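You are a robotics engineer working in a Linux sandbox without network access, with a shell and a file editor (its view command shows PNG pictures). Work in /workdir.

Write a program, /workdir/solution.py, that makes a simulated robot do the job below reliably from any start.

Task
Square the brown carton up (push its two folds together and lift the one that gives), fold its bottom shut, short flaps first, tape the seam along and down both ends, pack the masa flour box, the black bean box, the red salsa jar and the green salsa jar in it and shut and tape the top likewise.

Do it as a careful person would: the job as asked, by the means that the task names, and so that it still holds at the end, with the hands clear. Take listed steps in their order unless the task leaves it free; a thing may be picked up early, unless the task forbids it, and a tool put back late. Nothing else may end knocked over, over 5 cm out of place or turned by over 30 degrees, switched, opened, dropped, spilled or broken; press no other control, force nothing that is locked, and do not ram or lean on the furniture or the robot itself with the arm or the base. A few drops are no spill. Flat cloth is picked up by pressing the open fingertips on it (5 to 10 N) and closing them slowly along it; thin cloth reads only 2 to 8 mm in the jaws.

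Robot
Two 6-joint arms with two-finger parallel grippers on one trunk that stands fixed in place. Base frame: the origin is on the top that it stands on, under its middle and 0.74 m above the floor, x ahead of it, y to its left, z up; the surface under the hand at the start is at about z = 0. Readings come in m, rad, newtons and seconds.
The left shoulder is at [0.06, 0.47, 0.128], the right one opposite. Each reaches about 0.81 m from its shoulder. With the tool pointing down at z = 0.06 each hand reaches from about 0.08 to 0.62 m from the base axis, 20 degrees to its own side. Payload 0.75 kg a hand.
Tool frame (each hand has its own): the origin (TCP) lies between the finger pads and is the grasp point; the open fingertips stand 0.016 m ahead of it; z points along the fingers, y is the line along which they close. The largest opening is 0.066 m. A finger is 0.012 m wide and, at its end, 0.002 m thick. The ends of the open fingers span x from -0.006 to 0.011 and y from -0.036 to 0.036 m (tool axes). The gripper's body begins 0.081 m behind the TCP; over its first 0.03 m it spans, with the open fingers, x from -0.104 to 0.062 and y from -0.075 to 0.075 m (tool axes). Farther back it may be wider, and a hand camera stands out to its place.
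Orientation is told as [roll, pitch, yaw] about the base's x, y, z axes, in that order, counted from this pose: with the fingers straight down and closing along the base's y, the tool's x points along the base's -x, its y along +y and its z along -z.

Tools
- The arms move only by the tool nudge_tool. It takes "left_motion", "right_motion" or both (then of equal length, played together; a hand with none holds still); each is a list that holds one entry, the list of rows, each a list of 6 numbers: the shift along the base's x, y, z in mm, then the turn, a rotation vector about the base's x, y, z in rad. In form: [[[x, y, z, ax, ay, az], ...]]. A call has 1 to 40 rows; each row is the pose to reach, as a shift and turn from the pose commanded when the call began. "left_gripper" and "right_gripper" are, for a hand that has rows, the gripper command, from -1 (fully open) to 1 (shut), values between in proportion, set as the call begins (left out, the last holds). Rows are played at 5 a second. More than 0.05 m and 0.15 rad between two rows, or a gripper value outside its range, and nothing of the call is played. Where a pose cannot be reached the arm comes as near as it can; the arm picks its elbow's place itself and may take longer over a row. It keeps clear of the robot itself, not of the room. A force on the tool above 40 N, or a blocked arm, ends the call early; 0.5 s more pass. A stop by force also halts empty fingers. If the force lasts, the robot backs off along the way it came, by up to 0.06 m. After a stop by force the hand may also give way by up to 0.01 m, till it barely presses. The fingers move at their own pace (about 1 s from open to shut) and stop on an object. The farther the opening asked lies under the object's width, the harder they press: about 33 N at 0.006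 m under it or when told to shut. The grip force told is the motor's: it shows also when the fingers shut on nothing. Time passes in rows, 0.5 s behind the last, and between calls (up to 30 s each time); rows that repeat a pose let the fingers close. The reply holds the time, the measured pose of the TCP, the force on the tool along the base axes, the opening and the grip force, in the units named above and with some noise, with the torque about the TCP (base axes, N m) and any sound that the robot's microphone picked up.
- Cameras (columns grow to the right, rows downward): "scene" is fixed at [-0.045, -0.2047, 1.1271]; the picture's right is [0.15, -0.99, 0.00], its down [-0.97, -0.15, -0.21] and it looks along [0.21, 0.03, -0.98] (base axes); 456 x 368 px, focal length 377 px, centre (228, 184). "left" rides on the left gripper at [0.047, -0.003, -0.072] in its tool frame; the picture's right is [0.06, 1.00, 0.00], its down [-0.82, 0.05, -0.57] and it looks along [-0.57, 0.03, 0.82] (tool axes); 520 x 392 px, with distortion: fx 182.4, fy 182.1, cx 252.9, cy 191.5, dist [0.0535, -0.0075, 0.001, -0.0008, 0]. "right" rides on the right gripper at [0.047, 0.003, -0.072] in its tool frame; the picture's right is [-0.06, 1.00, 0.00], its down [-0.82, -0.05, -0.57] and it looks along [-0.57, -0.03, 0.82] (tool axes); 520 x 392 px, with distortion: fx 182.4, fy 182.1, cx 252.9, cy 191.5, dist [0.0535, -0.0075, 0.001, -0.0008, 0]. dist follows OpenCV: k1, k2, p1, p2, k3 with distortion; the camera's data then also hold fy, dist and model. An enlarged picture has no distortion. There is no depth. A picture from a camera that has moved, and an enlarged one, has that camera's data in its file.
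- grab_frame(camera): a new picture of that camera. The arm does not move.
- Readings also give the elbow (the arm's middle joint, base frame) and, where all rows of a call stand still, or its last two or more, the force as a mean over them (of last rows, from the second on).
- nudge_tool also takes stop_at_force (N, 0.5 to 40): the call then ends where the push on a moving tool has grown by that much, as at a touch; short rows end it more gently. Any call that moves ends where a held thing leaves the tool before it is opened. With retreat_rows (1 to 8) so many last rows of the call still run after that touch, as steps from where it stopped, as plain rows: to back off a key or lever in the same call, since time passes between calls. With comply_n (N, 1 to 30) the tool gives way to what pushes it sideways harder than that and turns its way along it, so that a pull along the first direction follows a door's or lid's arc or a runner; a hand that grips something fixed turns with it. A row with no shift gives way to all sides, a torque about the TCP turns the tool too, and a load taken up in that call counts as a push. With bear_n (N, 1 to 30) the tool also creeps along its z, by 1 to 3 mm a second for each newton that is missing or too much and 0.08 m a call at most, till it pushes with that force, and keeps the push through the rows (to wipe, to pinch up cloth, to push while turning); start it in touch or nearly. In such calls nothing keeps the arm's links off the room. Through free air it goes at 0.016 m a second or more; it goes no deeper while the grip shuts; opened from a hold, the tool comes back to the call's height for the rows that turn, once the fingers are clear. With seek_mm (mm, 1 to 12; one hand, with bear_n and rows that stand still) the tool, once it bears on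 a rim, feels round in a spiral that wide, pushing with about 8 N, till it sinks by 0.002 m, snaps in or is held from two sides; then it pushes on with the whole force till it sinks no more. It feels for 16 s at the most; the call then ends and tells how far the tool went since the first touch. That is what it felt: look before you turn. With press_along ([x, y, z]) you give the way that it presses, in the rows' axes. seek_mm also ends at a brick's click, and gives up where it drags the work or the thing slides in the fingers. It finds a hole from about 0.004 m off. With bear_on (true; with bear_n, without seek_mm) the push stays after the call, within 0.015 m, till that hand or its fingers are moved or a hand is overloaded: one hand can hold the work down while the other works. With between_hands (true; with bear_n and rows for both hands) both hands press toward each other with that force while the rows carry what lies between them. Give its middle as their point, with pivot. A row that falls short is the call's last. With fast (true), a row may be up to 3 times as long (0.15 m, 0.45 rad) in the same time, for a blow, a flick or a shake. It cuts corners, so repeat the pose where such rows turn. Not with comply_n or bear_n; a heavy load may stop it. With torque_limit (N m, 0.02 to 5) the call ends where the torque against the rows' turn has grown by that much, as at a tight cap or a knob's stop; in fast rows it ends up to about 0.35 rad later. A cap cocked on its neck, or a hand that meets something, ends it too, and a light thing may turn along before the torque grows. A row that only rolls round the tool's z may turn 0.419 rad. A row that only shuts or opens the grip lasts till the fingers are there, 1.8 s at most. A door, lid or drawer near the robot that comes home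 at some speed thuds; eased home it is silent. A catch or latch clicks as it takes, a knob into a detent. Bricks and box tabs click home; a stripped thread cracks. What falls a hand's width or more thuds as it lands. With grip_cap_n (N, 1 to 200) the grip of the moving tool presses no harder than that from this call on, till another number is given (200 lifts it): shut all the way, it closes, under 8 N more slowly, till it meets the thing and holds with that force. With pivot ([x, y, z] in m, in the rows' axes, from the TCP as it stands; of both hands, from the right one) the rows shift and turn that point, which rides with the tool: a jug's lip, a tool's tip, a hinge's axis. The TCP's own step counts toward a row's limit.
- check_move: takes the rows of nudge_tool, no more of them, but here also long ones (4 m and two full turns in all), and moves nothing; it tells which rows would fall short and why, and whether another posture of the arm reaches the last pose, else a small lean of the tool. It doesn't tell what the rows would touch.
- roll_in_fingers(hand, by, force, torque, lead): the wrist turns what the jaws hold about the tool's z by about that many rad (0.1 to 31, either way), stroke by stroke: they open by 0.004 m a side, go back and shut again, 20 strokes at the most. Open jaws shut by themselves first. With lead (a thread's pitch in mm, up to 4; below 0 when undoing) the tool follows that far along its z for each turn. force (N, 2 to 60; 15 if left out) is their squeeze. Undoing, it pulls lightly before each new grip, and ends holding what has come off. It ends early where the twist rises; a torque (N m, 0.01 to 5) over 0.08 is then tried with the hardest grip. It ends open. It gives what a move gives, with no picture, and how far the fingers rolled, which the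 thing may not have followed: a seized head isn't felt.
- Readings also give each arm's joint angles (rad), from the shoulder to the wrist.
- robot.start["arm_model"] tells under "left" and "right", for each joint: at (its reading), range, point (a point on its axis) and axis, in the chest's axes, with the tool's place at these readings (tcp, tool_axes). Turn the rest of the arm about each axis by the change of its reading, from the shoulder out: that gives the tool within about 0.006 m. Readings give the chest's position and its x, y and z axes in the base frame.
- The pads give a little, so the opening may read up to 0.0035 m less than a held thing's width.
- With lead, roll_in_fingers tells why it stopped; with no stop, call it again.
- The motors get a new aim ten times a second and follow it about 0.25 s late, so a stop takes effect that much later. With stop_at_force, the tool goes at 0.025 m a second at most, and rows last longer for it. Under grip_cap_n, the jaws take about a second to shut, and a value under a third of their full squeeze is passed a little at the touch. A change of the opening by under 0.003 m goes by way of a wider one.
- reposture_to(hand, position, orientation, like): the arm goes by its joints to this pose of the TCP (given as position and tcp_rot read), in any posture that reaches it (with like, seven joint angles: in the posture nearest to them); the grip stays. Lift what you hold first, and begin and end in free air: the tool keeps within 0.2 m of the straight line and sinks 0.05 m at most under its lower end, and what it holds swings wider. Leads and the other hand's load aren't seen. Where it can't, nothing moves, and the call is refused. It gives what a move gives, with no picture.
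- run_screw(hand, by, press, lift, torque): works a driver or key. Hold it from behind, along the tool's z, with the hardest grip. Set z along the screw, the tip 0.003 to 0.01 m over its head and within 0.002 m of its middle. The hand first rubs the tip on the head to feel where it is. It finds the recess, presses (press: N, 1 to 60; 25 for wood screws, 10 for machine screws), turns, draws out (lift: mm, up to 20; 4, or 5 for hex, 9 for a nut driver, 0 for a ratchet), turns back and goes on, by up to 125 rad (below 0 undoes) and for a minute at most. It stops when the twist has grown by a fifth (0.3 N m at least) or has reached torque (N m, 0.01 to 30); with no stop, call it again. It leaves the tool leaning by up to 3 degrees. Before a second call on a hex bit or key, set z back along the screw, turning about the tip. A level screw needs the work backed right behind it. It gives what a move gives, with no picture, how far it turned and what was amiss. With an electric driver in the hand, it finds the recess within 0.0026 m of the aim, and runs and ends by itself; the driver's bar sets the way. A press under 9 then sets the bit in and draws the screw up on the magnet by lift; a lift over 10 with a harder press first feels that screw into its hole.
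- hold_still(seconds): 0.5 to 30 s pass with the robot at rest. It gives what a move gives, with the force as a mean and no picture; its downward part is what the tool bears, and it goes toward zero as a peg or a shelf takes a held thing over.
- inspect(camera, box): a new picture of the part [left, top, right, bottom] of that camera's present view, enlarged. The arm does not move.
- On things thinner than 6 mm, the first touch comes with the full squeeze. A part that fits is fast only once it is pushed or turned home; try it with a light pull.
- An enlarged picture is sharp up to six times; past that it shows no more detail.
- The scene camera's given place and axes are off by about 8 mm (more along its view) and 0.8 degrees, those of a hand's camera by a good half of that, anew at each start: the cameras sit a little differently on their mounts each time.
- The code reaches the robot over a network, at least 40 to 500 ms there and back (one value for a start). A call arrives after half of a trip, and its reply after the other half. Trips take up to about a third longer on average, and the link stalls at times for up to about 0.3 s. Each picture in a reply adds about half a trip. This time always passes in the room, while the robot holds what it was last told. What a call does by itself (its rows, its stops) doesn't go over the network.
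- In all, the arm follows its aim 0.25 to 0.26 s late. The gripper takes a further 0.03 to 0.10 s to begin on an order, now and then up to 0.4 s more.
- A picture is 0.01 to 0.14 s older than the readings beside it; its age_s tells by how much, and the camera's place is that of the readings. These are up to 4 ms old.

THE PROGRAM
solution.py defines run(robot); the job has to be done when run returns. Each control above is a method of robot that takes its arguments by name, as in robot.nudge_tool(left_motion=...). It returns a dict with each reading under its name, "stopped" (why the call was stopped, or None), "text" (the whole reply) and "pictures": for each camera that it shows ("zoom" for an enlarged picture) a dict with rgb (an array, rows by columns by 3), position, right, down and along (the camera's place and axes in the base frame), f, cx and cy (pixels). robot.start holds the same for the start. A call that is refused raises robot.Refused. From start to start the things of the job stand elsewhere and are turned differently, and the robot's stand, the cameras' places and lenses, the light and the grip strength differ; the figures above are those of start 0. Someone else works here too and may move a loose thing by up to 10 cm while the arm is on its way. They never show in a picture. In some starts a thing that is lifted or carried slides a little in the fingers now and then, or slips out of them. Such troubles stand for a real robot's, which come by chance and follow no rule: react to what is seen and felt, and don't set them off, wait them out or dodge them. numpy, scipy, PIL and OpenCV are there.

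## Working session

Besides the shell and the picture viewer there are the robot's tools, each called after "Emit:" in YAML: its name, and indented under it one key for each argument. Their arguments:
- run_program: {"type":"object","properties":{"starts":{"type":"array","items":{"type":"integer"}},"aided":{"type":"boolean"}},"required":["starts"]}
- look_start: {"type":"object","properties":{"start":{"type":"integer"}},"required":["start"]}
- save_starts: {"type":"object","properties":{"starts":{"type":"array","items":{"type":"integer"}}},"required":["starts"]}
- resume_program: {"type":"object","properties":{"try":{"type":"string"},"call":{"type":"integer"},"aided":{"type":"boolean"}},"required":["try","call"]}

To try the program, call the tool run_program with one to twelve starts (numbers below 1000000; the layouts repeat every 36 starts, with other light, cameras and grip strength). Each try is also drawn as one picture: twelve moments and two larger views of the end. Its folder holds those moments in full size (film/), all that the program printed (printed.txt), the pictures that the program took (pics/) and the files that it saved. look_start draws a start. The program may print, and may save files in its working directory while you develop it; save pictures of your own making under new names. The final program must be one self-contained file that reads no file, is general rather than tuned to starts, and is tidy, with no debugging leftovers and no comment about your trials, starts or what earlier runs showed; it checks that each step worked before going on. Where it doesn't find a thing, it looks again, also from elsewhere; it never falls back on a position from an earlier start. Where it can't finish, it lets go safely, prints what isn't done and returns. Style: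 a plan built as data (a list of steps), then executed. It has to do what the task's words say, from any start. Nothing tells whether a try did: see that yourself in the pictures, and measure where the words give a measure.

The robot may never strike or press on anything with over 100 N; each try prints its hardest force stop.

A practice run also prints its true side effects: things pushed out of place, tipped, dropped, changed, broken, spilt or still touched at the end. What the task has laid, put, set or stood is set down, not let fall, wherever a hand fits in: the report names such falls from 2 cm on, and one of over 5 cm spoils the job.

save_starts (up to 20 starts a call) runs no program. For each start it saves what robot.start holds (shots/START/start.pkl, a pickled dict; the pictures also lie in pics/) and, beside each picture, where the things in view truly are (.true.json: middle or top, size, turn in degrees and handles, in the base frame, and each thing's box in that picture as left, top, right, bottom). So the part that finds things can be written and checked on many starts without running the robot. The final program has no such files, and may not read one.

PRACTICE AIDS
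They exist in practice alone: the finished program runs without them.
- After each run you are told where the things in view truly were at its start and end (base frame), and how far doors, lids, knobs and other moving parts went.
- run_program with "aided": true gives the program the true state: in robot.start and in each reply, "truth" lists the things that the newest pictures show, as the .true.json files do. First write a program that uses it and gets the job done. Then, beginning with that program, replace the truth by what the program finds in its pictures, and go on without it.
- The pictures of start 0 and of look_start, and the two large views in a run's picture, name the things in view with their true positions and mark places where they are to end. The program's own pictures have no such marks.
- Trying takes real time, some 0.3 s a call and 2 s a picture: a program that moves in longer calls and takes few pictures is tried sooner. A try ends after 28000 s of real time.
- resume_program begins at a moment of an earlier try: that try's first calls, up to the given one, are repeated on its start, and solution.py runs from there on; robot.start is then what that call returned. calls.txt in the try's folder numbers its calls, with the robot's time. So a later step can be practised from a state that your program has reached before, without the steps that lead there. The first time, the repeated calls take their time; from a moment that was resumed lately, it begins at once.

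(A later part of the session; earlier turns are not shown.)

```bash
cd /workdir && cat mk.sh && ls -la dev dev/old && wc -l dev/*.py
```

```text
#!/bin/bash
# mk.sh [dev files...]: with no arguments the final program is built
cd /workdir/dev
if [ $# = 0 ]; then cat $(cat parts.txt) > ../solution.py; else cat $(cat parts.txt) dbg.py "$@" > ../solution.py; fi
python3 -m py_compile ../solution.py
dev:
total 116
drwxr-xr-x 3 agent agent  4096 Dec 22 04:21 .
drwxr-xr-x 9 agent agent  4096 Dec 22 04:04 ..
-rw-r--r-- 1 agent agent  9341 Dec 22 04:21 calib.py
-rw-r--r-- 1 agent agent  1467 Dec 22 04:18 cam.py
-rw-r--r-- 1 agent agent  5051 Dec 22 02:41 dbg.py
-rw-r--r-- 1 agent agent  1114 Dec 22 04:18 e13.py
-rw-r--r-- 1 agent agent  4941 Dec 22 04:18 kin.py
drwxr-xr-x 2 agent agent  4096 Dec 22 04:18 old
-rw-r--r-- 1 agent agent    73 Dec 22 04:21 parts.txt
-rw-r--r-- 1 agent agent   400 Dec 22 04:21 plan.py
-rw-r--r-- 1 agent agent 12253 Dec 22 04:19 rig.py
-rw-r--r-- 1 agent agent  5888 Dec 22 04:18 see.py
-rw-r--r-- 1 agent agent  3771 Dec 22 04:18 space.py
-rw-r--r-- 1 agent agent 14739 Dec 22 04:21 steps.py
-rw-r--r-- 1 agent agent 11628 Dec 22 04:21 things.py
-rw-r--r-- 1 agent agent  4349 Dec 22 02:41 xh.py

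dev/old:
total 212
drwxr-xr-x 2 agent agent  4096 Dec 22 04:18 .
drwxr-xr-x 3 agent agent  4096 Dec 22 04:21 ..
-rw-r--r-- 1 agent agent  5326 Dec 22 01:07 base.py
-rw-r--r-- 1 agent agent  8729 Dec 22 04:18 calib.py
-rw-r--r-- 1 agent agent  5051 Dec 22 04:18 dbg.py
-rw-r--r-- 1 agent agent  1479 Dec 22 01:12 e1.py
-rw-r--r-- 1 agent agent   578 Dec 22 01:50 e10.py
-rw-r--r-- 1 agent agent  1768 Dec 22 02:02 e11.py
-rw-r--r-- 1 agent agent  1516 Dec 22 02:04 e12.py
-rw-r--r-- 1 agent agent  1114 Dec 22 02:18 e13.py
-rw-r--r-- 1 agent agent  3499 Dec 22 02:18 e14.py
-rw-r--r-- 1 agent agent  1750 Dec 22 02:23 e15.py
-rw-r--r-- 1 agent agent  1549 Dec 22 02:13 e16.py
-rw-r--r-- 1 agent agent  1482 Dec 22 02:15 e17.py
-rw-r--r-- 1 agent agent  2322 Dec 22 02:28 e18.py
-rw-r--r-- 1 agent agent  3076 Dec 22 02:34 e19.py
-rw-r--r-- 1 agent agent  1250 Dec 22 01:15 e2.py
-rw-r--r-- 1 agent agent   229 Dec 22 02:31 e20.py
-rw-r--r-- 1 agent agent  1360 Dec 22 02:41 e21.py
-rw-r--r-- 1 agent agent  1077 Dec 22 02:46 e22.py
-rw-r--r-- 1 agent agent  1914 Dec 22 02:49 e23.py
-rw-r--r-- 1 agent agent  1338 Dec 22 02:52 e24.py
-rw-r--r-- 1 agent agent   870 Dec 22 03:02 e25.py
-rw-r--r-- 1 agent agent  1837 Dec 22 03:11 e26.py
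-rw-r--r-- 1 agent agent   881 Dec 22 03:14 e27.py
-rw-r--r-- 1 agent agent  1307 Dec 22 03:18 e28.py
-rw-r--r-- 1 agent agent  1664 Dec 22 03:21 e29.py
-rw-r--r-- 1 agent agent  1812 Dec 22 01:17 e3.py
-rw-r--r-- 1 agent agent  2142 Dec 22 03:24 e30.py
-rw-r--r-- 1 agent agent  2106 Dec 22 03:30 e31.py
-rw-r--r-- 1 agent agent  3528 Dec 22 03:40 e32.py
-rw-r--r-- 1 agent agent  2652 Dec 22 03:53 e33.py
-rw-r--r-- 1 agent agent   827 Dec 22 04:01 e34.py
-rw-r--r-- 1 agent agent  1082 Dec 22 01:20 e4.py
-rw-r--r-- 1 agent agent  1168 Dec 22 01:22 e5.py
-rw-r--r-- 1 agent agent  1229 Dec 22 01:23 e6.py
-rw-r--r-- 1 agent agent   724 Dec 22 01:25 e7.py
-rw-r--r-- 1 agent agent   881 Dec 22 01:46 e8.py
-rw-r--r-- 1 agent agent  1872 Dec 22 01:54 e9.py
-rw-r--r-- 1 agent agent  1152 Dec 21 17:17 e_cal.py
-rw-r--r-- 1 agent agent  1514 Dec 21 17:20 e_cal2.py
-rw-r--r-- 1 agent agent   376 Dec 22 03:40 pb.py
-rw-r--r-- 1 agent agent 12273 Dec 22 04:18 rig.py
-rw-r--r-- 1 agent agent  6086 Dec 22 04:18 see.py
-rw-r--r-- 1 agent agent  3693 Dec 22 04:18 space.py
-rw-r--r-- 1 agent agent   880 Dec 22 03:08 tp.py
  182 dev/calib.py
   33 dev/cam.py
  102 dev/dbg.py
   21 dev/e13.py
  183 dev/kin.py
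   14 dev/plan.py
  269 dev/rig.py
  108 dev/see.py
   76 dev/space.py
  314 dev/steps.py
  225 dev/things.py
  102 dev/xh.py
 1629 total
```

```bash
cd /workdir && cat dev/kin.py dev/cam.py dev/see.py
```

```text
"""Makes up a flat carton, tapes its bottom, packs four goods in it, and shuts and tapes its top.

Lengths are in metres and poses are 4 x 4 matrices in the base frame. PLAN, at the end, lists the steps.
"""
import cv2
import numpy as np
from scipy.ndimage import map_coordinates
from scipy.optimize import least_squares, minimize
from scipy.spatial.transform import Rotation as Rot


class Trouble(Exception):
    """A step did not work."""


# ---- Geometry ----

DOWN = np.diag([-1.0, 1.0, -1.0])
X, Y, Z = np.eye(3)
SIDES = ('left', 'right')
rad = np.radians


def vec(*a):
    return np.array(a, float)


def unit(v):
    v = np.asarray(v, float)
    return v / np.linalg.norm(v)


def rot(axis, angle):
    return Rot.from_rotvec(np.asarray(axis, float) * angle).as_matrix()


def rz(a):
    c, s = np.cos(a), np.sin(a)
    return np.array([[c, -s, 0], [s, c, 0], [0, 0, 1.0]])


def ry(a):
    c, s = np.cos(a), np.sin(a)
    return np.array([[c, 0, s], [0, 1.0, 0], [-s, 0, c]])


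def rotvec(R):
    return Rot.from_matrix(R).as_rotvec()


def pose(p, R=None):
    T = np.eye(4)
    T[:3, 3] = p
    if R is not None:
        T[:3, :3] = R
    return T


def inv(T):
    return pose(-T[:3, :3].T @ T[:3, 3], T[:3, :3].T)


def at(T, p):
    return np.asarray(p, float) @ T[:3, :3].T + T[:3, 3]


def shift(T, by):
    return pose(T[:3, 3] + by, T[:3, :3])


def heading(angle):
    return vec(np.cos(angle), np.sin(angle), 0)


def bearing(d):
    return np.arctan2(d[1], d[0])


def flat(x, z=0.0):
    """The pose of a thing that stands at (x, y, turn)."""
    return pose((x[0], x[1], z), rz(x[2]))


def ground(T):
    return vec(T[0, 3], T[1, 3], bearing(T[:, 0]))


def twist(x):
    return pose(x[:3], Rot.from_rotvec(x[3:6]).as_matrix())


def corners(middle, half):
    return np.asarray(middle) + np.array([[i, j, k] for i in (-1, 1) for j in (-1, 1) for k in (-1, 1)]) * half


def block(low, high):
    return corners(np.add(low, high) / 2, np.subtract(high, low) / 2)


def disc(x, y, radius, low, high):
    return np.array([radius * heading(a) + (x, y, z) for a in np.arange(16) * np.pi / 8 for z in (low, high)])


def aim(z, back):
    """Tool axes with the fingers along z and the hand camera on the side of `back`."""
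    z = unit(z)
    x = unit(np.asarray(back, float) - z * np.dot(back, z))
    return np.column_stack([x, np.cross(z, x), z])


def blend(A, B, t):
    R = Rot.from_rotvec(rotvec(B[:3, :3] @ A[:3, :3].T) * t).as_matrix() @ A[:3, :3]
    return pose(A[:3, 3] + (B[:3, 3] - A[:3, 3]) * t, R)


def apart(A, B):
    return np.linalg.norm(A[:3, 3] - B[:3, 3]), np.linalg.norm(rotvec(A[:3, :3] @ B[:3, :3].T))


# ---- The arms' joints ----

SHOULDER = {'left': vec(0.06, 0.47, 0.128), 'right': vec(0.06, -0.47, 0.128)}
SIGN = {'left': vec(-1, 1, 1, -1, 1, -1), 'right': vec(1, 1, 1, 1, 1, 1)}
UPPER, FORE, HAND = vec(0.0596, 0, 0.3), 0.3, 0.1998
LOW = vec(-3.054, -1.815, 0.035, -3.054, -1.832, -3.054)
HIGH = vec(3.054, 1.221, 3.106, 3.054, 2.199, 3.054)


def chain(side, q):
    """Tool pose, joint points and joint axes; q is counted as for the right arm."""
    R0 = rz(q[0])
    R1 = R0 @ ry(q[1])
    R2 = R1 @ ry(q[2])
    R3 = R2 @ rz(q[3])
    R4 = R3 @ ry(q[4])
    s = SHOULDER[side]
    e = s + R1 @ UPPER
    w = e + R2[:, 2] * FORE
    T = pose(w + R4[:, 2] * HAND, R4 @ rz(q[5]))
    return T, np.array([s, s, e, w, w, w]), np.array([Z, R0[:, 1], R0[:, 1], R2[:, 2], R3[:, 1], R4[:, 2]])


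def fk(side, q):
    return chain(side, q)[0]


def wrap(a):
    return (a + np.pi) % (2 * np.pi) - np.pi


def ik(side, T, near=None):
    """Joint angles for a tool pose, in the posture nearest to `near`; None if out of reach."""
    w = T[:3, 3] - T[:3, 2] * HAND - SHOULDER[side]
    upper, lead = np.linalg.norm(UPPER), np.arctan2(UPPER[0], UPPER[2])
    r, d = np.hypot(w[0], w[1]), np.linalg.norm(w)
    c = (d * d - upper ** 2 - FORE ** 2) / (2 * upper * FORE)
    if abs(c) > 1:
        return None
    bend = np.arccos(c)
    q0 = bearing(w)
    q1 = np.arctan2(r, w[2]) - np.arctan2(FORE * np.sin(bend), upper + FORE * c) - lead
    q2 = bend + lead
    M = (rz(q0) @ ry(q1 + q2)).T @ T[:3, :3]
    q3, q4, q5 = np.arctan2(M[1, 2], M[0, 2]), np.arccos(np.clip(M[2, 2], -1, 1)), np.arctan2(M[2, 1], -M[2, 0])
    both = [vec(q0, q1, q2, q3, q4, q5), vec(q0, q1, q2, wrap(q3 + np.pi), -q4, wrap(q5 + np.pi))]
    if near is None:
        return min(both, key=lambda q: abs(q[3]))
    for q in both:
        q[[3, 5]] = near[[3, 5]] + wrap(q[[3, 5]] - near[[3, 5]])
    return min(both, key=lambda q: np.abs(q - near).sum())


def postures(side, T):
    """All joint angles within the limits for a tool pose."""
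    q = ik(side, T)
    if q is None:
        return []
    flipped = vec(*q[:3], wrap(q[3] + np.pi), -q[4], wrap(q[5] + np.pi))
    return [p for p in (q, flipped) if margin(p) > 0]


def margin(q):
    return -1.0 if q is None else min((q - LOW).min(), (HIGH - q).min())


# ---- Pictures ----

class Camera:
    """A picture with its lens and its place (columns of T: right, down, along)."""

    def __init__(self, pic, T=None):
        self.rgb = pic.get('rgb')
        self.K = np.array([[pic['f'], 0, pic['cx']], [0, pic.get('fy', pic['f']), pic['cy']], [0, 0, 1]])
        self.dist = np.array(pic.get('dist', np.zeros(5)), float)
        R = Rot.from_matrix(np.column_stack([pic['right'], pic['down'], pic['along']])).as_matrix()
        self.told = pose(pic['position'], R)
        self.T = self.told if T is None else T

    def project(self, points, T=None):
        p = at(inv(self.T if T is None else T), points)
        x, y = np.moveaxis(p[..., :2] / np.maximum(p[..., 2:], 1e-3), -1, 0)
        k1, k2, p1, p2, _ = self.dist
        r = np.minimum(x * x + y * y, 4.0)
        s = 1 + k1 * r + k2 * r * r
        u = x * s + 2 * p1 * x * y + p2 * (r + 2 * x * x)
        v = y * s + p1 * (r + 2 * y * y) + 2 * p2 * x * y
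        return np.stack([self.K[0, 0] * u + self.K[0, 2], self.K[1, 1] * v + self.K[1, 2]], -1) - 0.5

    def local_rays(self, px):
        px = np.asarray(px, float) + 0.5
        n = cv2.undistortPointsIter(px.reshape(-1, 1, 2), self.K, self.dist, None, None, (3, 30, 1e-6)).reshape(px.shape)
        d = np.concatenate([n, np.ones(px.shape[:-1] + (1,))], -1)
        return d / np.linalg.norm(d, axis=-1, keepdims=True)

    def rays(self, px):
        return self.local_rays(px) @ self.T[:3, :3].T


def ramp(x, middle, width):
    return np.clip((x - middle) / width + 0.5, 0, 1)


# Colours, told by the logarithms of red over green (u) and of green over blue (v), counted from the table's.
COLOURS = {
    'card': lambda u, v: ramp(u + 0.5 * v, 0.145, 0.09) * ramp(u - 0.4 * v, 0.02, 0.04) * ramp(v - 0.4 * u, -0.02, 0.05),
    'yellow': lambda u, v: ramp(v, 0.36, 0.2) * ramp(0.5 * v - u, 0, 0.05) * ramp(u, -0.1, 0.06),
    'gold': lambda u, v: ramp(v, 0.22, 0.12) * ramp(0.5 * v - u, 0, 0.05) * ramp(u, -0.07, 0.06),
    'blue': lambda u, v: ramp(-u - v, 0.48, 0.2),
    'red': lambda u, v: ramp(u - v, 0.2, 0.15) * ramp(u, 0.3, 0.1),
    'red or orange': lambda u, v: ramp(u, 0.29, 0.08),
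}


def tint(rgb):
    return -np.diff(np.log(rgb + np.float32(3)), axis=-1)


def table_tint(camera):
    """The table's colour, as this camera renders it."""
    grid = np.stack(np.meshgrid(np.arange(0, 0.6, 0.01), np.arange(-0.5, 0.7, 0.01), [0]), -1).reshape(-1, 3)
    px = camera.project(grid).round().astype(int)
    px = px[((px >= 0) & (px < camera.rgb.shape[1::-1])).all(1)]
    rgb = camera.rgb[px[:, 1], px[:, 0]]
    return np.median(tint(rgb[(rgb.min(1) > 70) & (rgb.max(1) < 235)]), 0)


class View(Camera):
    """A picture with its colours set against the table's."""

    def __init__(self, pic, table):
        super().__init__(pic)
        rgb = cv2.GaussianBlur(self.rgb.astype(np.float32), (0, 0), 0.8)
        self.light, self.glare = rgb.max(2), ramp(rgb[..., 1], 244, 16)
        plain = tint(rgb[(rgb.min(2) > 50) & (self.light < 235)][::7])
        for reach in (0.06, 0.04):
            near = plain[np.linalg.norm(plain - table, axis=1) < reach]
            table = np.median(near, 0) if len(near) > 1500 else table
        self.tint = (tint(rgb) - table + self.glare[..., None] * vec(0.06, 0.12)).astype(np.float32)

    def evidence(self, colour):
        """1 where the colour is, -1 where the table shows, and little where something else may hide either."""
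        share = COLOURS[colour](*self.tint.transpose(2, 0, 1)) * ramp(self.light, 22, 12)
        off = np.linalg.norm(self.tint, axis=2)
        table = np.maximum(ramp(-off, -0.2, 0.1) * ramp(self.light, 115, 40), ramp(-off, -0.09, 0.04) * ramp(self.light, 50, 20))
        return share - (1 - share) * (0.12 + 0.88 * table * (1 - 0.7 * self.glare))

    def outline(self, pieces):
        """1 inside the picture of some convex pieces, each given by its corners."""
        mask = np.zeros(self.rgb.shape[:2], np.float32)
        ahead = ((pieces - self.T[:3, 3]) @ self.T[:3, 2]).min(1) > 0.01
        for px in (self.project(pieces[ahead]).clip(-4000, 4000) * 16).round().astype(np.int32):
            cv2.fillConvexPoly(mask, cv2.convexHull(px), 1.0, cv2.LINE_8, 4)
        return mask


class Sight:
    """The evidence for one colour in several views, to which shapes are fitted. A shape turns numbers into convex pieces."""

    def __init__(self, views, colour, lookalikes=()):
        self.views, self.maps = views, [view.evidence(colour) for view in views]
        for view, m in zip(views, self.maps):
            for pieces in lookalikes:
                m[(cv2.dilate(view.outline(pieces), np.ones((7, 7))) > 0) & (m > -0.12)] = -0.05

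    def score(self, pieces):
        return sum(float(m.ravel() @ view.outline(pieces).ravel()) for view, m in zip(self.views, self.maps))

    def fit(self, shape, start, steps, doubt=0.0):
        """The numbers for which the shape covers the colour best; `doubt` is the cost of straying from the start."""
        start, steps = np.array(start, float), np.array(steps, float)
        x, edge = np.zeros(len(start)), np.sqrt(max(self.score(shape(start)), 400))
        for size in (1.0, -0.5, 0.2):
            simplex = x + size * np.eye(len(x) + 1, len(x), -1)
            x = minimize(lambda x: edge * np.sum(doubt * x * x) - self.score(shape(start + x * steps)), x, method='Nelder-Mead',
                         options=dict(initial_simplex=simplex, xatol=0.04, fatol=1e9, maxfev=50 * len(x), adaptive=True)).x
        return start + x * steps

    def search(self, shape, height, size, turns):
        """The likeliest places (x, y, turn) on the table for a shape whose top has this height and about this width."""
        grid = np.stack(np.meshgrid(np.arange(-0.06, 0.62, 0.005), np.arange(-0.62, 0.82, 0.005), [height]), -1)[:, :, 0]
        total = 0
        for view, m in zip(self.views, self.maps):
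            px = view.project(grid).astype(np.float32)
            total = total + cv2.remap(m, px[..., 0], px[..., 1], cv2.INTER_NEAREST) * ((grid - view.T[:3, 3]) @ view.T[:3, 2] > 0.02)
        total = cv2.GaussianBlur(total.astype(np.float32), (0, 0), size / 0.02)
        found = []
        for _ in range(4):
            p = grid[np.unravel_index(total.argmax(), total.shape)]
            total[np.linalg.norm(grid - p, axis=2) < 0.7 * size] = -9
            starts = sorted((vec(p[0], p[1], turn) for turn in turns), key=lambda x: -self.score(shape(x)))
            found += [self.fit(shape, x, (size / 5, size / 5, 0.2)) for x in starts[:2] if self.score(shape(x)) > 0]
        return sorted(found, key=lambda x: -self.score(shape(x)))

    def match(self, pieces):
        """From 0 to 1, how well a shape agrees with the views: no table inside it, and none of its colour round it."""
        good = bad = area = 0
        for view, m in zip(self.views, self.maps):
            inside = view.outline(pieces)
            width = int(0.12 * np.sqrt(inside.sum())) * 2 + 5
            rim = cv2.dilate(inside, np.ones((width, width))) - cv2.dilate(inside, np.ones((3, 3)))
            good += (m.clip(0) * inside).sum()
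            bad += ((-m - 0.12).clip(0) * inside).sum() + (m.clip(0) * rim).sum()
            area = max(area, inside.sum())
        return max(0.0, 1 - bad / (good + 1)) * min(1.0, good / (0.4 * area + 50))
```

```bash
cd /workdir && cat dev/space.py dev/rig.py
```

```text
# ---- Keeping clear ----

# Balls that cover the hand (tool axes: x, y, z, radius), and boxes round the fixtures (middle; half sizes and rounding).
HULL = np.array([(3, 34, 11, 8), (3, -34, 11, 8), (3, 0, 11, 8), (0, 39, -12, 17), (0, -39, -12, 17), (-2, 40, -45, 28),
                 (-2, -40, -45, 28), (0, 56, -85, 27), (0, -56, -85, 27), (0, 0, -85, 27), (45, 0, -81, 22),
                 (-88, 0, -117, 32), (-50, 0, -115, 22), (-9, 0, -125, 35), (0, 0, -165, 36), (0, 0, -200, 42)]) / 1000
FIXTURES = {'table': (pose((0, 0, -0.5)), vec(2, 2, 0.5, 0)), 'wall': (pose((1.18, 0, 0)), vec(0.5, 2, 2, 0)),
            'pole': (pose((0, 0, 0.6)), vec(0, 0, 0.6, 0.018)), 'pole foot': (pose((0, 0, 0)), vec(0, 0, 0.02, 0.047)),
            'left base': (pose((0.04, 0.47, 0)), vec(0.09, 0.08, 0.1, 0)),
            'right base': (pose((0.04, -0.47, 0)), vec(0.09, 0.08, 0.1, 0))}


def balls(side, q, load=None):
    """Balls that cover the forearm, the hand and what it holds."""
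    T, points, _ = chain(side, q)
    hull = HULL if load is None else np.vstack([HULL, load])
    forearm = np.linspace(points[2], points[3], 6)[:-1]
    return np.vstack([at(T, hull[:, :3]), forearm]), np.r_[hull[:, 3], [0.042] * 5]


class Space:
    """The room round one arm: boxes, and the other arm as it stands."""

    def __init__(self, side, boxes, other, load=None):
        self.side, self.other, self.load, self.names = side, other, load, list(boxes)
        self.frames = np.array([inv(T) for T, _ in boxes.values()])
        self.sizes = np.array([size for _, size in boxes.values()])

    def gaps(self, q):
        """The arm's distance from each box and, last, from the other arm."""
        p, r = balls(self.side, q, self.load)
        d = abs(p @ self.frames[:, :3, :3].transpose(0, 2, 1) + self.frames[:, None, :3, 3]) - self.sizes[:, None, :3]
        boxes = np.linalg.norm(d.clip(0), axis=2) + d.max(2).clip(None, 0) - r
        arms = np.linalg.norm(p[:, None] - self.other[0], axis=2) - r[:, None] - self.other[1]
        return np.r_[boxes.min(1) - self.sizes[:, 3], arms.min()]

    def route(self, start, goal, room=0.02):
        """Corners of a free way through joint space; near its ends it may be as tight as they are."""
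        ends = [(q, self.gaps(q) - 0.002) for q in (start, goal)]

        def free(a, b):
            n = int(np.abs(b - a).max() / 0.04) + 2
            for t in (np.arange(n) * 0.618 + 0.5) % 1:
                q = a + (b - a) * t
                need = np.min([g + 0.03 * np.abs(q - e).max() for e, g in ends], 0).clip(None, room)
                if (self.gaps(q) < need).any():
                    return False
            return True

        if free(start, goal):
            return [goal]
        chance = np.random.default_rng(0)
        trees, best = [[[start]], [[goal]]], None
        for i in range(600):
            spread = 0.15 + i / 600
            q = start + (goal - start) * chance.uniform(size=6) + chance.normal(size=6) * spread - vec(0, 0.2, 0.1, 0, 0, 0)
            if margin(q) < 0.1:
                continue
            ways = []
            for tree in trees:
                near = sorted(tree, key=lambda way: length(way + [q]) + length([way[-1], q]))[:2]
                way = next((way + [q] for way in near if free(way[-1], q)), None)
                if way:
                    tree.append(way)
                    ways.append(way)
            if len(ways) == 2:
                best = min(filter(None, (best, ways[0] + ways[1][-2::-1])), key=length)
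            if best and i > 40:
                return best[1:]
        raise Trouble('the %s arm finds no free way' % self.side)


def length(way):
    return np.linalg.norm(np.diff(way, axis=0) * vec(1.5, 1.5, 1.5, 1, 1, 0.6), axis=1).sum()


# ---- Moving ----

OPEN = 0.066
# For each joint: how far it sags under the arm's weight, how far it sticks (bare, and for its sag), and its N m per rad.
GIVE = vec(0, 0.0312, 0.0276, 0.108, 0.084, 0)
FRICTION = vec(0.0048, 0.0026, 0.0079, 0.0021, 0.0017, 0.0044)
LOAD_FRICTION = vec(0, 0.52, 0.06, 0.18, 0.38, 0)
STIFFNESS = vec(70, 265, 227, 77, 99, 45)


def path_of(start, targets, speed=0.15, spin=0.6):
    """Poses at five a second on straight lines through the targets."""
    out = []
    for end in targets:
        d, a = apart(start, end)
        n = max(1, int(np.ceil(5 * max(d / speed, a / spin))))
        out += [blend(start, end, (i + 1) / n) for i in range(n)]
        start = end
    return out


class Arm:
    """What is known of one arm. Joint angles and poses are the true ones, after calibration."""

    def __init__(self, side, reading):
        self.side = side
        self.offset = np.zeros(6)
        self.lens = np.eye(4)
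        self.lean = np.zeros(6)
        self.trim = np.zeros(6)
        self.load = None
        self.burden = np.zeros(4)
        self.take(reading)
        self.resync()

    def take(self, reading):
        self.raw = np.delete(reading[self.side + '_joint angles'], 2) * SIGN[self.side]
        turn = Rot.from_euler('xyz', reading[self.side + '_tcp_rot']).as_matrix() @ DOWN
        self.told = pose(reading[self.side + '_position'], turn)
        self.gap = reading[self.side + '_finger_gap']
        self.squeeze = reading[self.side + '_grasp_force']
        self.force = np.array(reading[self.side + '_wrist_force'])

    def sag(self, q):
        """How far the soft joints hang beyond their command; the burden is a place on the tool and a share of the hand's weight."""
        T, points, axes = chain(self.side, q)
        levers = (0.37 * vec(0, 1, 0, 0, 0, 0)[:, None] * (points[2] - points) + 0.21 * vec(0, 1, 1, 0, 0, 0)[:, None] * (points[3] - points)
                  + at(T, vec(-0.015, 0, -0.125)) - points + self.burden[3] * (at(T, self.burden[:3]) - points))
        return -np.cross(axes, levers)[:, 2] * GIVE

    def resync(self):
        """After a stop the command is the pose that the arm stands in."""
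        self.cmd, self.goal, self.anchored = self.told, self.q, False
        self.lean, self.trim = np.zeros(6), np.zeros(6)

    @property
    def q(self):
        return self.raw + self.offset

    @property
    def T(self):
        return fk(self.side, self.q) @ inv(fk(self.side, self.raw)) @ self.told

    @property
    def aimed(self):
        return fk(self.side, self.goal)

    def solve(self, poses, near=None):
        """Joint angles along a path of poses."""
        out, q = [], self.goal if near is None else near
        for T in poses:
            q = ik(self.side, T, q)
            if margin(None if q is None else q - self.offset) < 0.01:
                raise Trouble('the %s arm cannot reach %s' % (self.side, np.round(T[:3, 3], 3)))
            out.append(q)
        return out

    def pressing(self, T, force, point=(0, 0, 0.017)):
        """The pose to aim at so that the tool, held up at T, pushes with this force at one of its points."""
        q = ik(self.side, T, self.goal)
        if q is None:
            return T
        _, points, axes = chain(self.side, q)
        return fk(self.side, q + np.cross(axes, at(T, point) - points) @ force / STIFFNESS)

    def swing(self, corners):
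        """Joint angles along straight lines in joint space."""
        out = []
        for start, end in zip([self.goal] + corners, corners):
            P = [fk(self.side, q) for q in np.linspace(start, end, 11)]
            d, a = np.max([apart(A, B) for A, B in zip(P, P[1:])], 0) * 10
            n = int(max(d / 0.042, a / 0.135, np.abs(end - start).max() / 0.17)) + 1
            out += list(np.linspace(start, end, n + 1)[1:])
        return out

    def commands(self, joints):
        """Poses to command so that the joints, soft and sticky, pass through these angles."""
        out = []
        for q in joints:
            sag = self.sag(q)
            friction = FRICTION + LOAD_FRICTION * abs(sag)
            self.lean = np.clip(self.lean + 5 * (q - self.goal) / friction, -1, 1)
            self.goal = q
            out.append(fk(self.side, q - self.offset - sag + self.lean * friction + self.trim))
        return out


class Rig:
    """The robot's controls, in true poses."""

    def __init__(self, robot):
        self.robot = robot
        self.arms = {s: Arm(s, robot.start) for s in SIDES}
        self.left, self.right = self.arms['left'], self.arms['right']
        self.lenses = {name: Camera(robot.start['pictures'][name]) for name in ('scene', *SIDES)}
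        self.scene = self.lenses['scene']
        self.tints = {name: table_tint(lens) for name, lens in self.lenses.items()}
        self.mounts = {s: inv(self.arms[s].told) @ self.lenses[s].told for s in SIDES}
        self.heard = ''
        self.boxes = dict(FIXTURES)

    def call(self, name, **args):
        try:
            reply = getattr(self.robot, name)(**args)
        except self.robot.Refused as refusal:
            for arm in self.arms.values():
                arm.resync()
            raise Trouble('%s was refused (%s)' % (name, refusal))
        if 'left_position' in reply:
            for arm in self.arms.values():
                arm.take(reply)
        return reply

    def play(self, joints, gaps=None):
        """Runs the arms together through lists of joint angles."""
        n = max(len(j) for j in joints.values())
        cmds = {a: a.commands(list(j) + [j[-1]] * (n - len(j))) for a, j in joints.items()}
        rows, last = {a: [] for a in cmds}, {a: a.cmd for a in cmds}
        for i in range(n):
            steps = [apart(last[a], c[i]) for a, c in cmds.items()]
            k = int(max(max(d / 0.049, t / 0.147) for d, t in steps)) + 1
            for a, c in cmds.items():
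                rows[a] += [blend(last[a], c[i], (j + 1) / k) for j in range(k)]
                last[a] = c[i]
        self.heard = ''
        for i in range(0, len(rows[a]), 40):
            args = {}
            for a, poses in rows.items():
                args[a.side + '_motion'] = [[
                    np.r_[(T[:3, 3] - a.cmd[:3, 3]) * 1000, rotvec(T[:3, :3] @ a.cmd[:3, :3].T)].round(5).tolist()
                    for T in poses[i:i + 40]]]
                a.cmd = poses[i:i + 40][-1]
                if gaps and a in gaps:
                    args[a.side + '_gripper'] = float(1 - 2 * np.clip(gaps[a] / OPEN, 0, 1))
            reply = self.call('nudge_tool', **args)
            self.heard += reply['text']
            if reply['stopped'] or 'out of reach' in reply['text']:
                for a in rows:
                    a.resync()
                raise Trouble('a move ended early (%s)' % (reply['stopped'] or 'out of reach'))

    def move(self, arm, *targets, speed=0.15, spin=0.6):
        self.play({arm: arm.solve(path_of(arm.aimed, targets, speed, spin))})

    def move_both(self, *pairs, speed=0.15, spin=0.6):
        """The left and the right hand through pairs of targets, arriving at each pair together."""
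        paths, last = {self.left: [], self.right: []}, (self.left.aimed, self.right.aimed)
        for pair in pairs:
            n = max(len(path_of(A, [B], speed, spin)) for A, B in zip(last, pair))
            for path, A, B in zip(paths.values(), last, pair):
                path += [blend(A, B, (i + 1) / n) for i in range(n)]
            last = pair
        self.play({a: a.solve(p) for a, p in paths.items()})

    def other(self, arm):
        return self.left if arm is self.right else self.right

    def space(self, arm, without=()):
        other = self.other(arm)
        boxes = {name: box for name, box in self.boxes.items() if name not in without}
        return Space(arm.side, boxes, balls(other.side, other.goal, other.load), arm.load)

    def posture(self, arm, poses):
        """The joint angles nearest to the present ones from which the tool can pass through these poses."""
        path = [poses[0]] + path_of(poses[0], poses[1:])
        for q in sorted(postures(arm.side, poses[0]), key=lambda q: length([arm.goal, q])):
            try:
                joints = arm.solve(path, q)
            except Trouble:
                continue
            if len(joints) < 2 or np.abs(np.diff(joints, axis=0)).max() < 0.6:
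                return q
        raise Trouble('the %s arm cannot reach %s' % (arm.side, np.round(poses[-1][:3, 3], 3)))

    def travel(self, arm, goal, *onward, gap=None):
        """Goes round what is in the way, to joint angles or to a pose from which the onward poses are reached."""
        q = goal if goal.ndim == 1 else self.posture(arm, [goal, *onward])
        gaps = None if gap is None else {arm: gap}
        if gap is None and arm.anchored and np.abs(arm.goal - q).max() < 0.001:
            return
        for last in (False, False, True):
            try:
                if not arm.anchored or apart(arm.T, arm.aimed)[0] > 0.007:
                    self.anchor(arm, arm.q)
                corners, start, arm.trim = [], arm.goal, np.zeros(6)
                for end in self.space(arm).route(arm.goal, q):
                    if start[4] * end[4] < 0:
                        before, after = np.clip((start[4] - np.sign(start[4]) * vec(0.25, -0.25)) / (start[4] - end[4]), 0, 1)
                        self.play({arm: arm.swing(corners + [start + (end - start) * before])}, gaps)
                        self.anchor(arm, start + (end - start) * after)
                        corners = []
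                    corners.append(end)
                    start = end
                self.play({arm: arm.swing(corners) + [q]}, gaps)
                if np.abs(arm.q - q).max() > 0.2:
                    arm.resync()
                    raise Trouble('the %s arm ended in another posture' % arm.side)
                return
            except Trouble:
                if last or (arm.load is not None and arm.gap < 0.01):
                    raise

    def travel_both(self, pairs, gaps=(OPEN, OPEN)):
        """Each hand in turn to the first of these pairs of poses."""
        for i, arm in ((1, self.right), (0, self.left)):
            self.travel(arm, *[pair[i] for pair in pairs], gap=gaps[i])

    def anchor(self, arm, q):
        """Commands joint angles outright; this also takes the wrist through its stretched posture."""
        arm.trim = np.zeros(6)
        T = arm.commands([q])[0]
        self.call('reposture_to', hand=arm.side, position=T[:3, 3].tolist(),
                  orientation=Rot.from_matrix(T[:3, :3] @ DOWN).as_euler('xyz').tolist(),
                  like=np.insert((q - arm.offset) * SIGN[arm.side], 2, 0).tolist())
        arm.cmd, arm.anchored = T, True

    def settle(self, *arms, within=0.0015, tries=2):
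        """Takes out what the joints have fallen short by, in free air."""
        for _ in range(tries):
            off = [a for a in arms if apart(a.T, a.aimed)[0] > within]
            if not off:
                return
            for a in off:
                error = a.goal - a.q
                a.lean = np.where(abs(error) > 0.002, np.sign(error), a.lean)
                a.trim += np.clip(error, -0.01, 0.01) * 0.8
            self.play({a: [a.goal] for a in off})

    def grip(self, arm, gap):
        self.play({arm: [arm.goal] * 4}, {arm: gap})

    def place_of(self, name):
        if name == 'scene':
            return self.scene.T
        return self.arms[name].T @ self.mounts[name] @ self.arms[name].lens

    def look(self, name, around):
        """A picture from a camera, enlarged to the given points."""
        lens, place = self.lenses[name], self.place_of(name)
        size = vec(*lens.rgb.shape[1::-1])
        px = np.clip(lens.project(np.reshape(around, (-1, 3)), place), 0, size)
        half = size / 2 * np.clip((np.ptp(px, axis=0) / size).max(), 1 / 6, 1)
        middle = np.clip((px.min(0) + px.max(0)) / 2, half, size - half)
        box = np.r_[middle - half, middle + half].round().astype(int).tolist()
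        view = View(self.call('inspect', camera=name, box=box)['pictures']['zoom'], self.tints[name])
        view.T = self.place_of(name)
        return view
```

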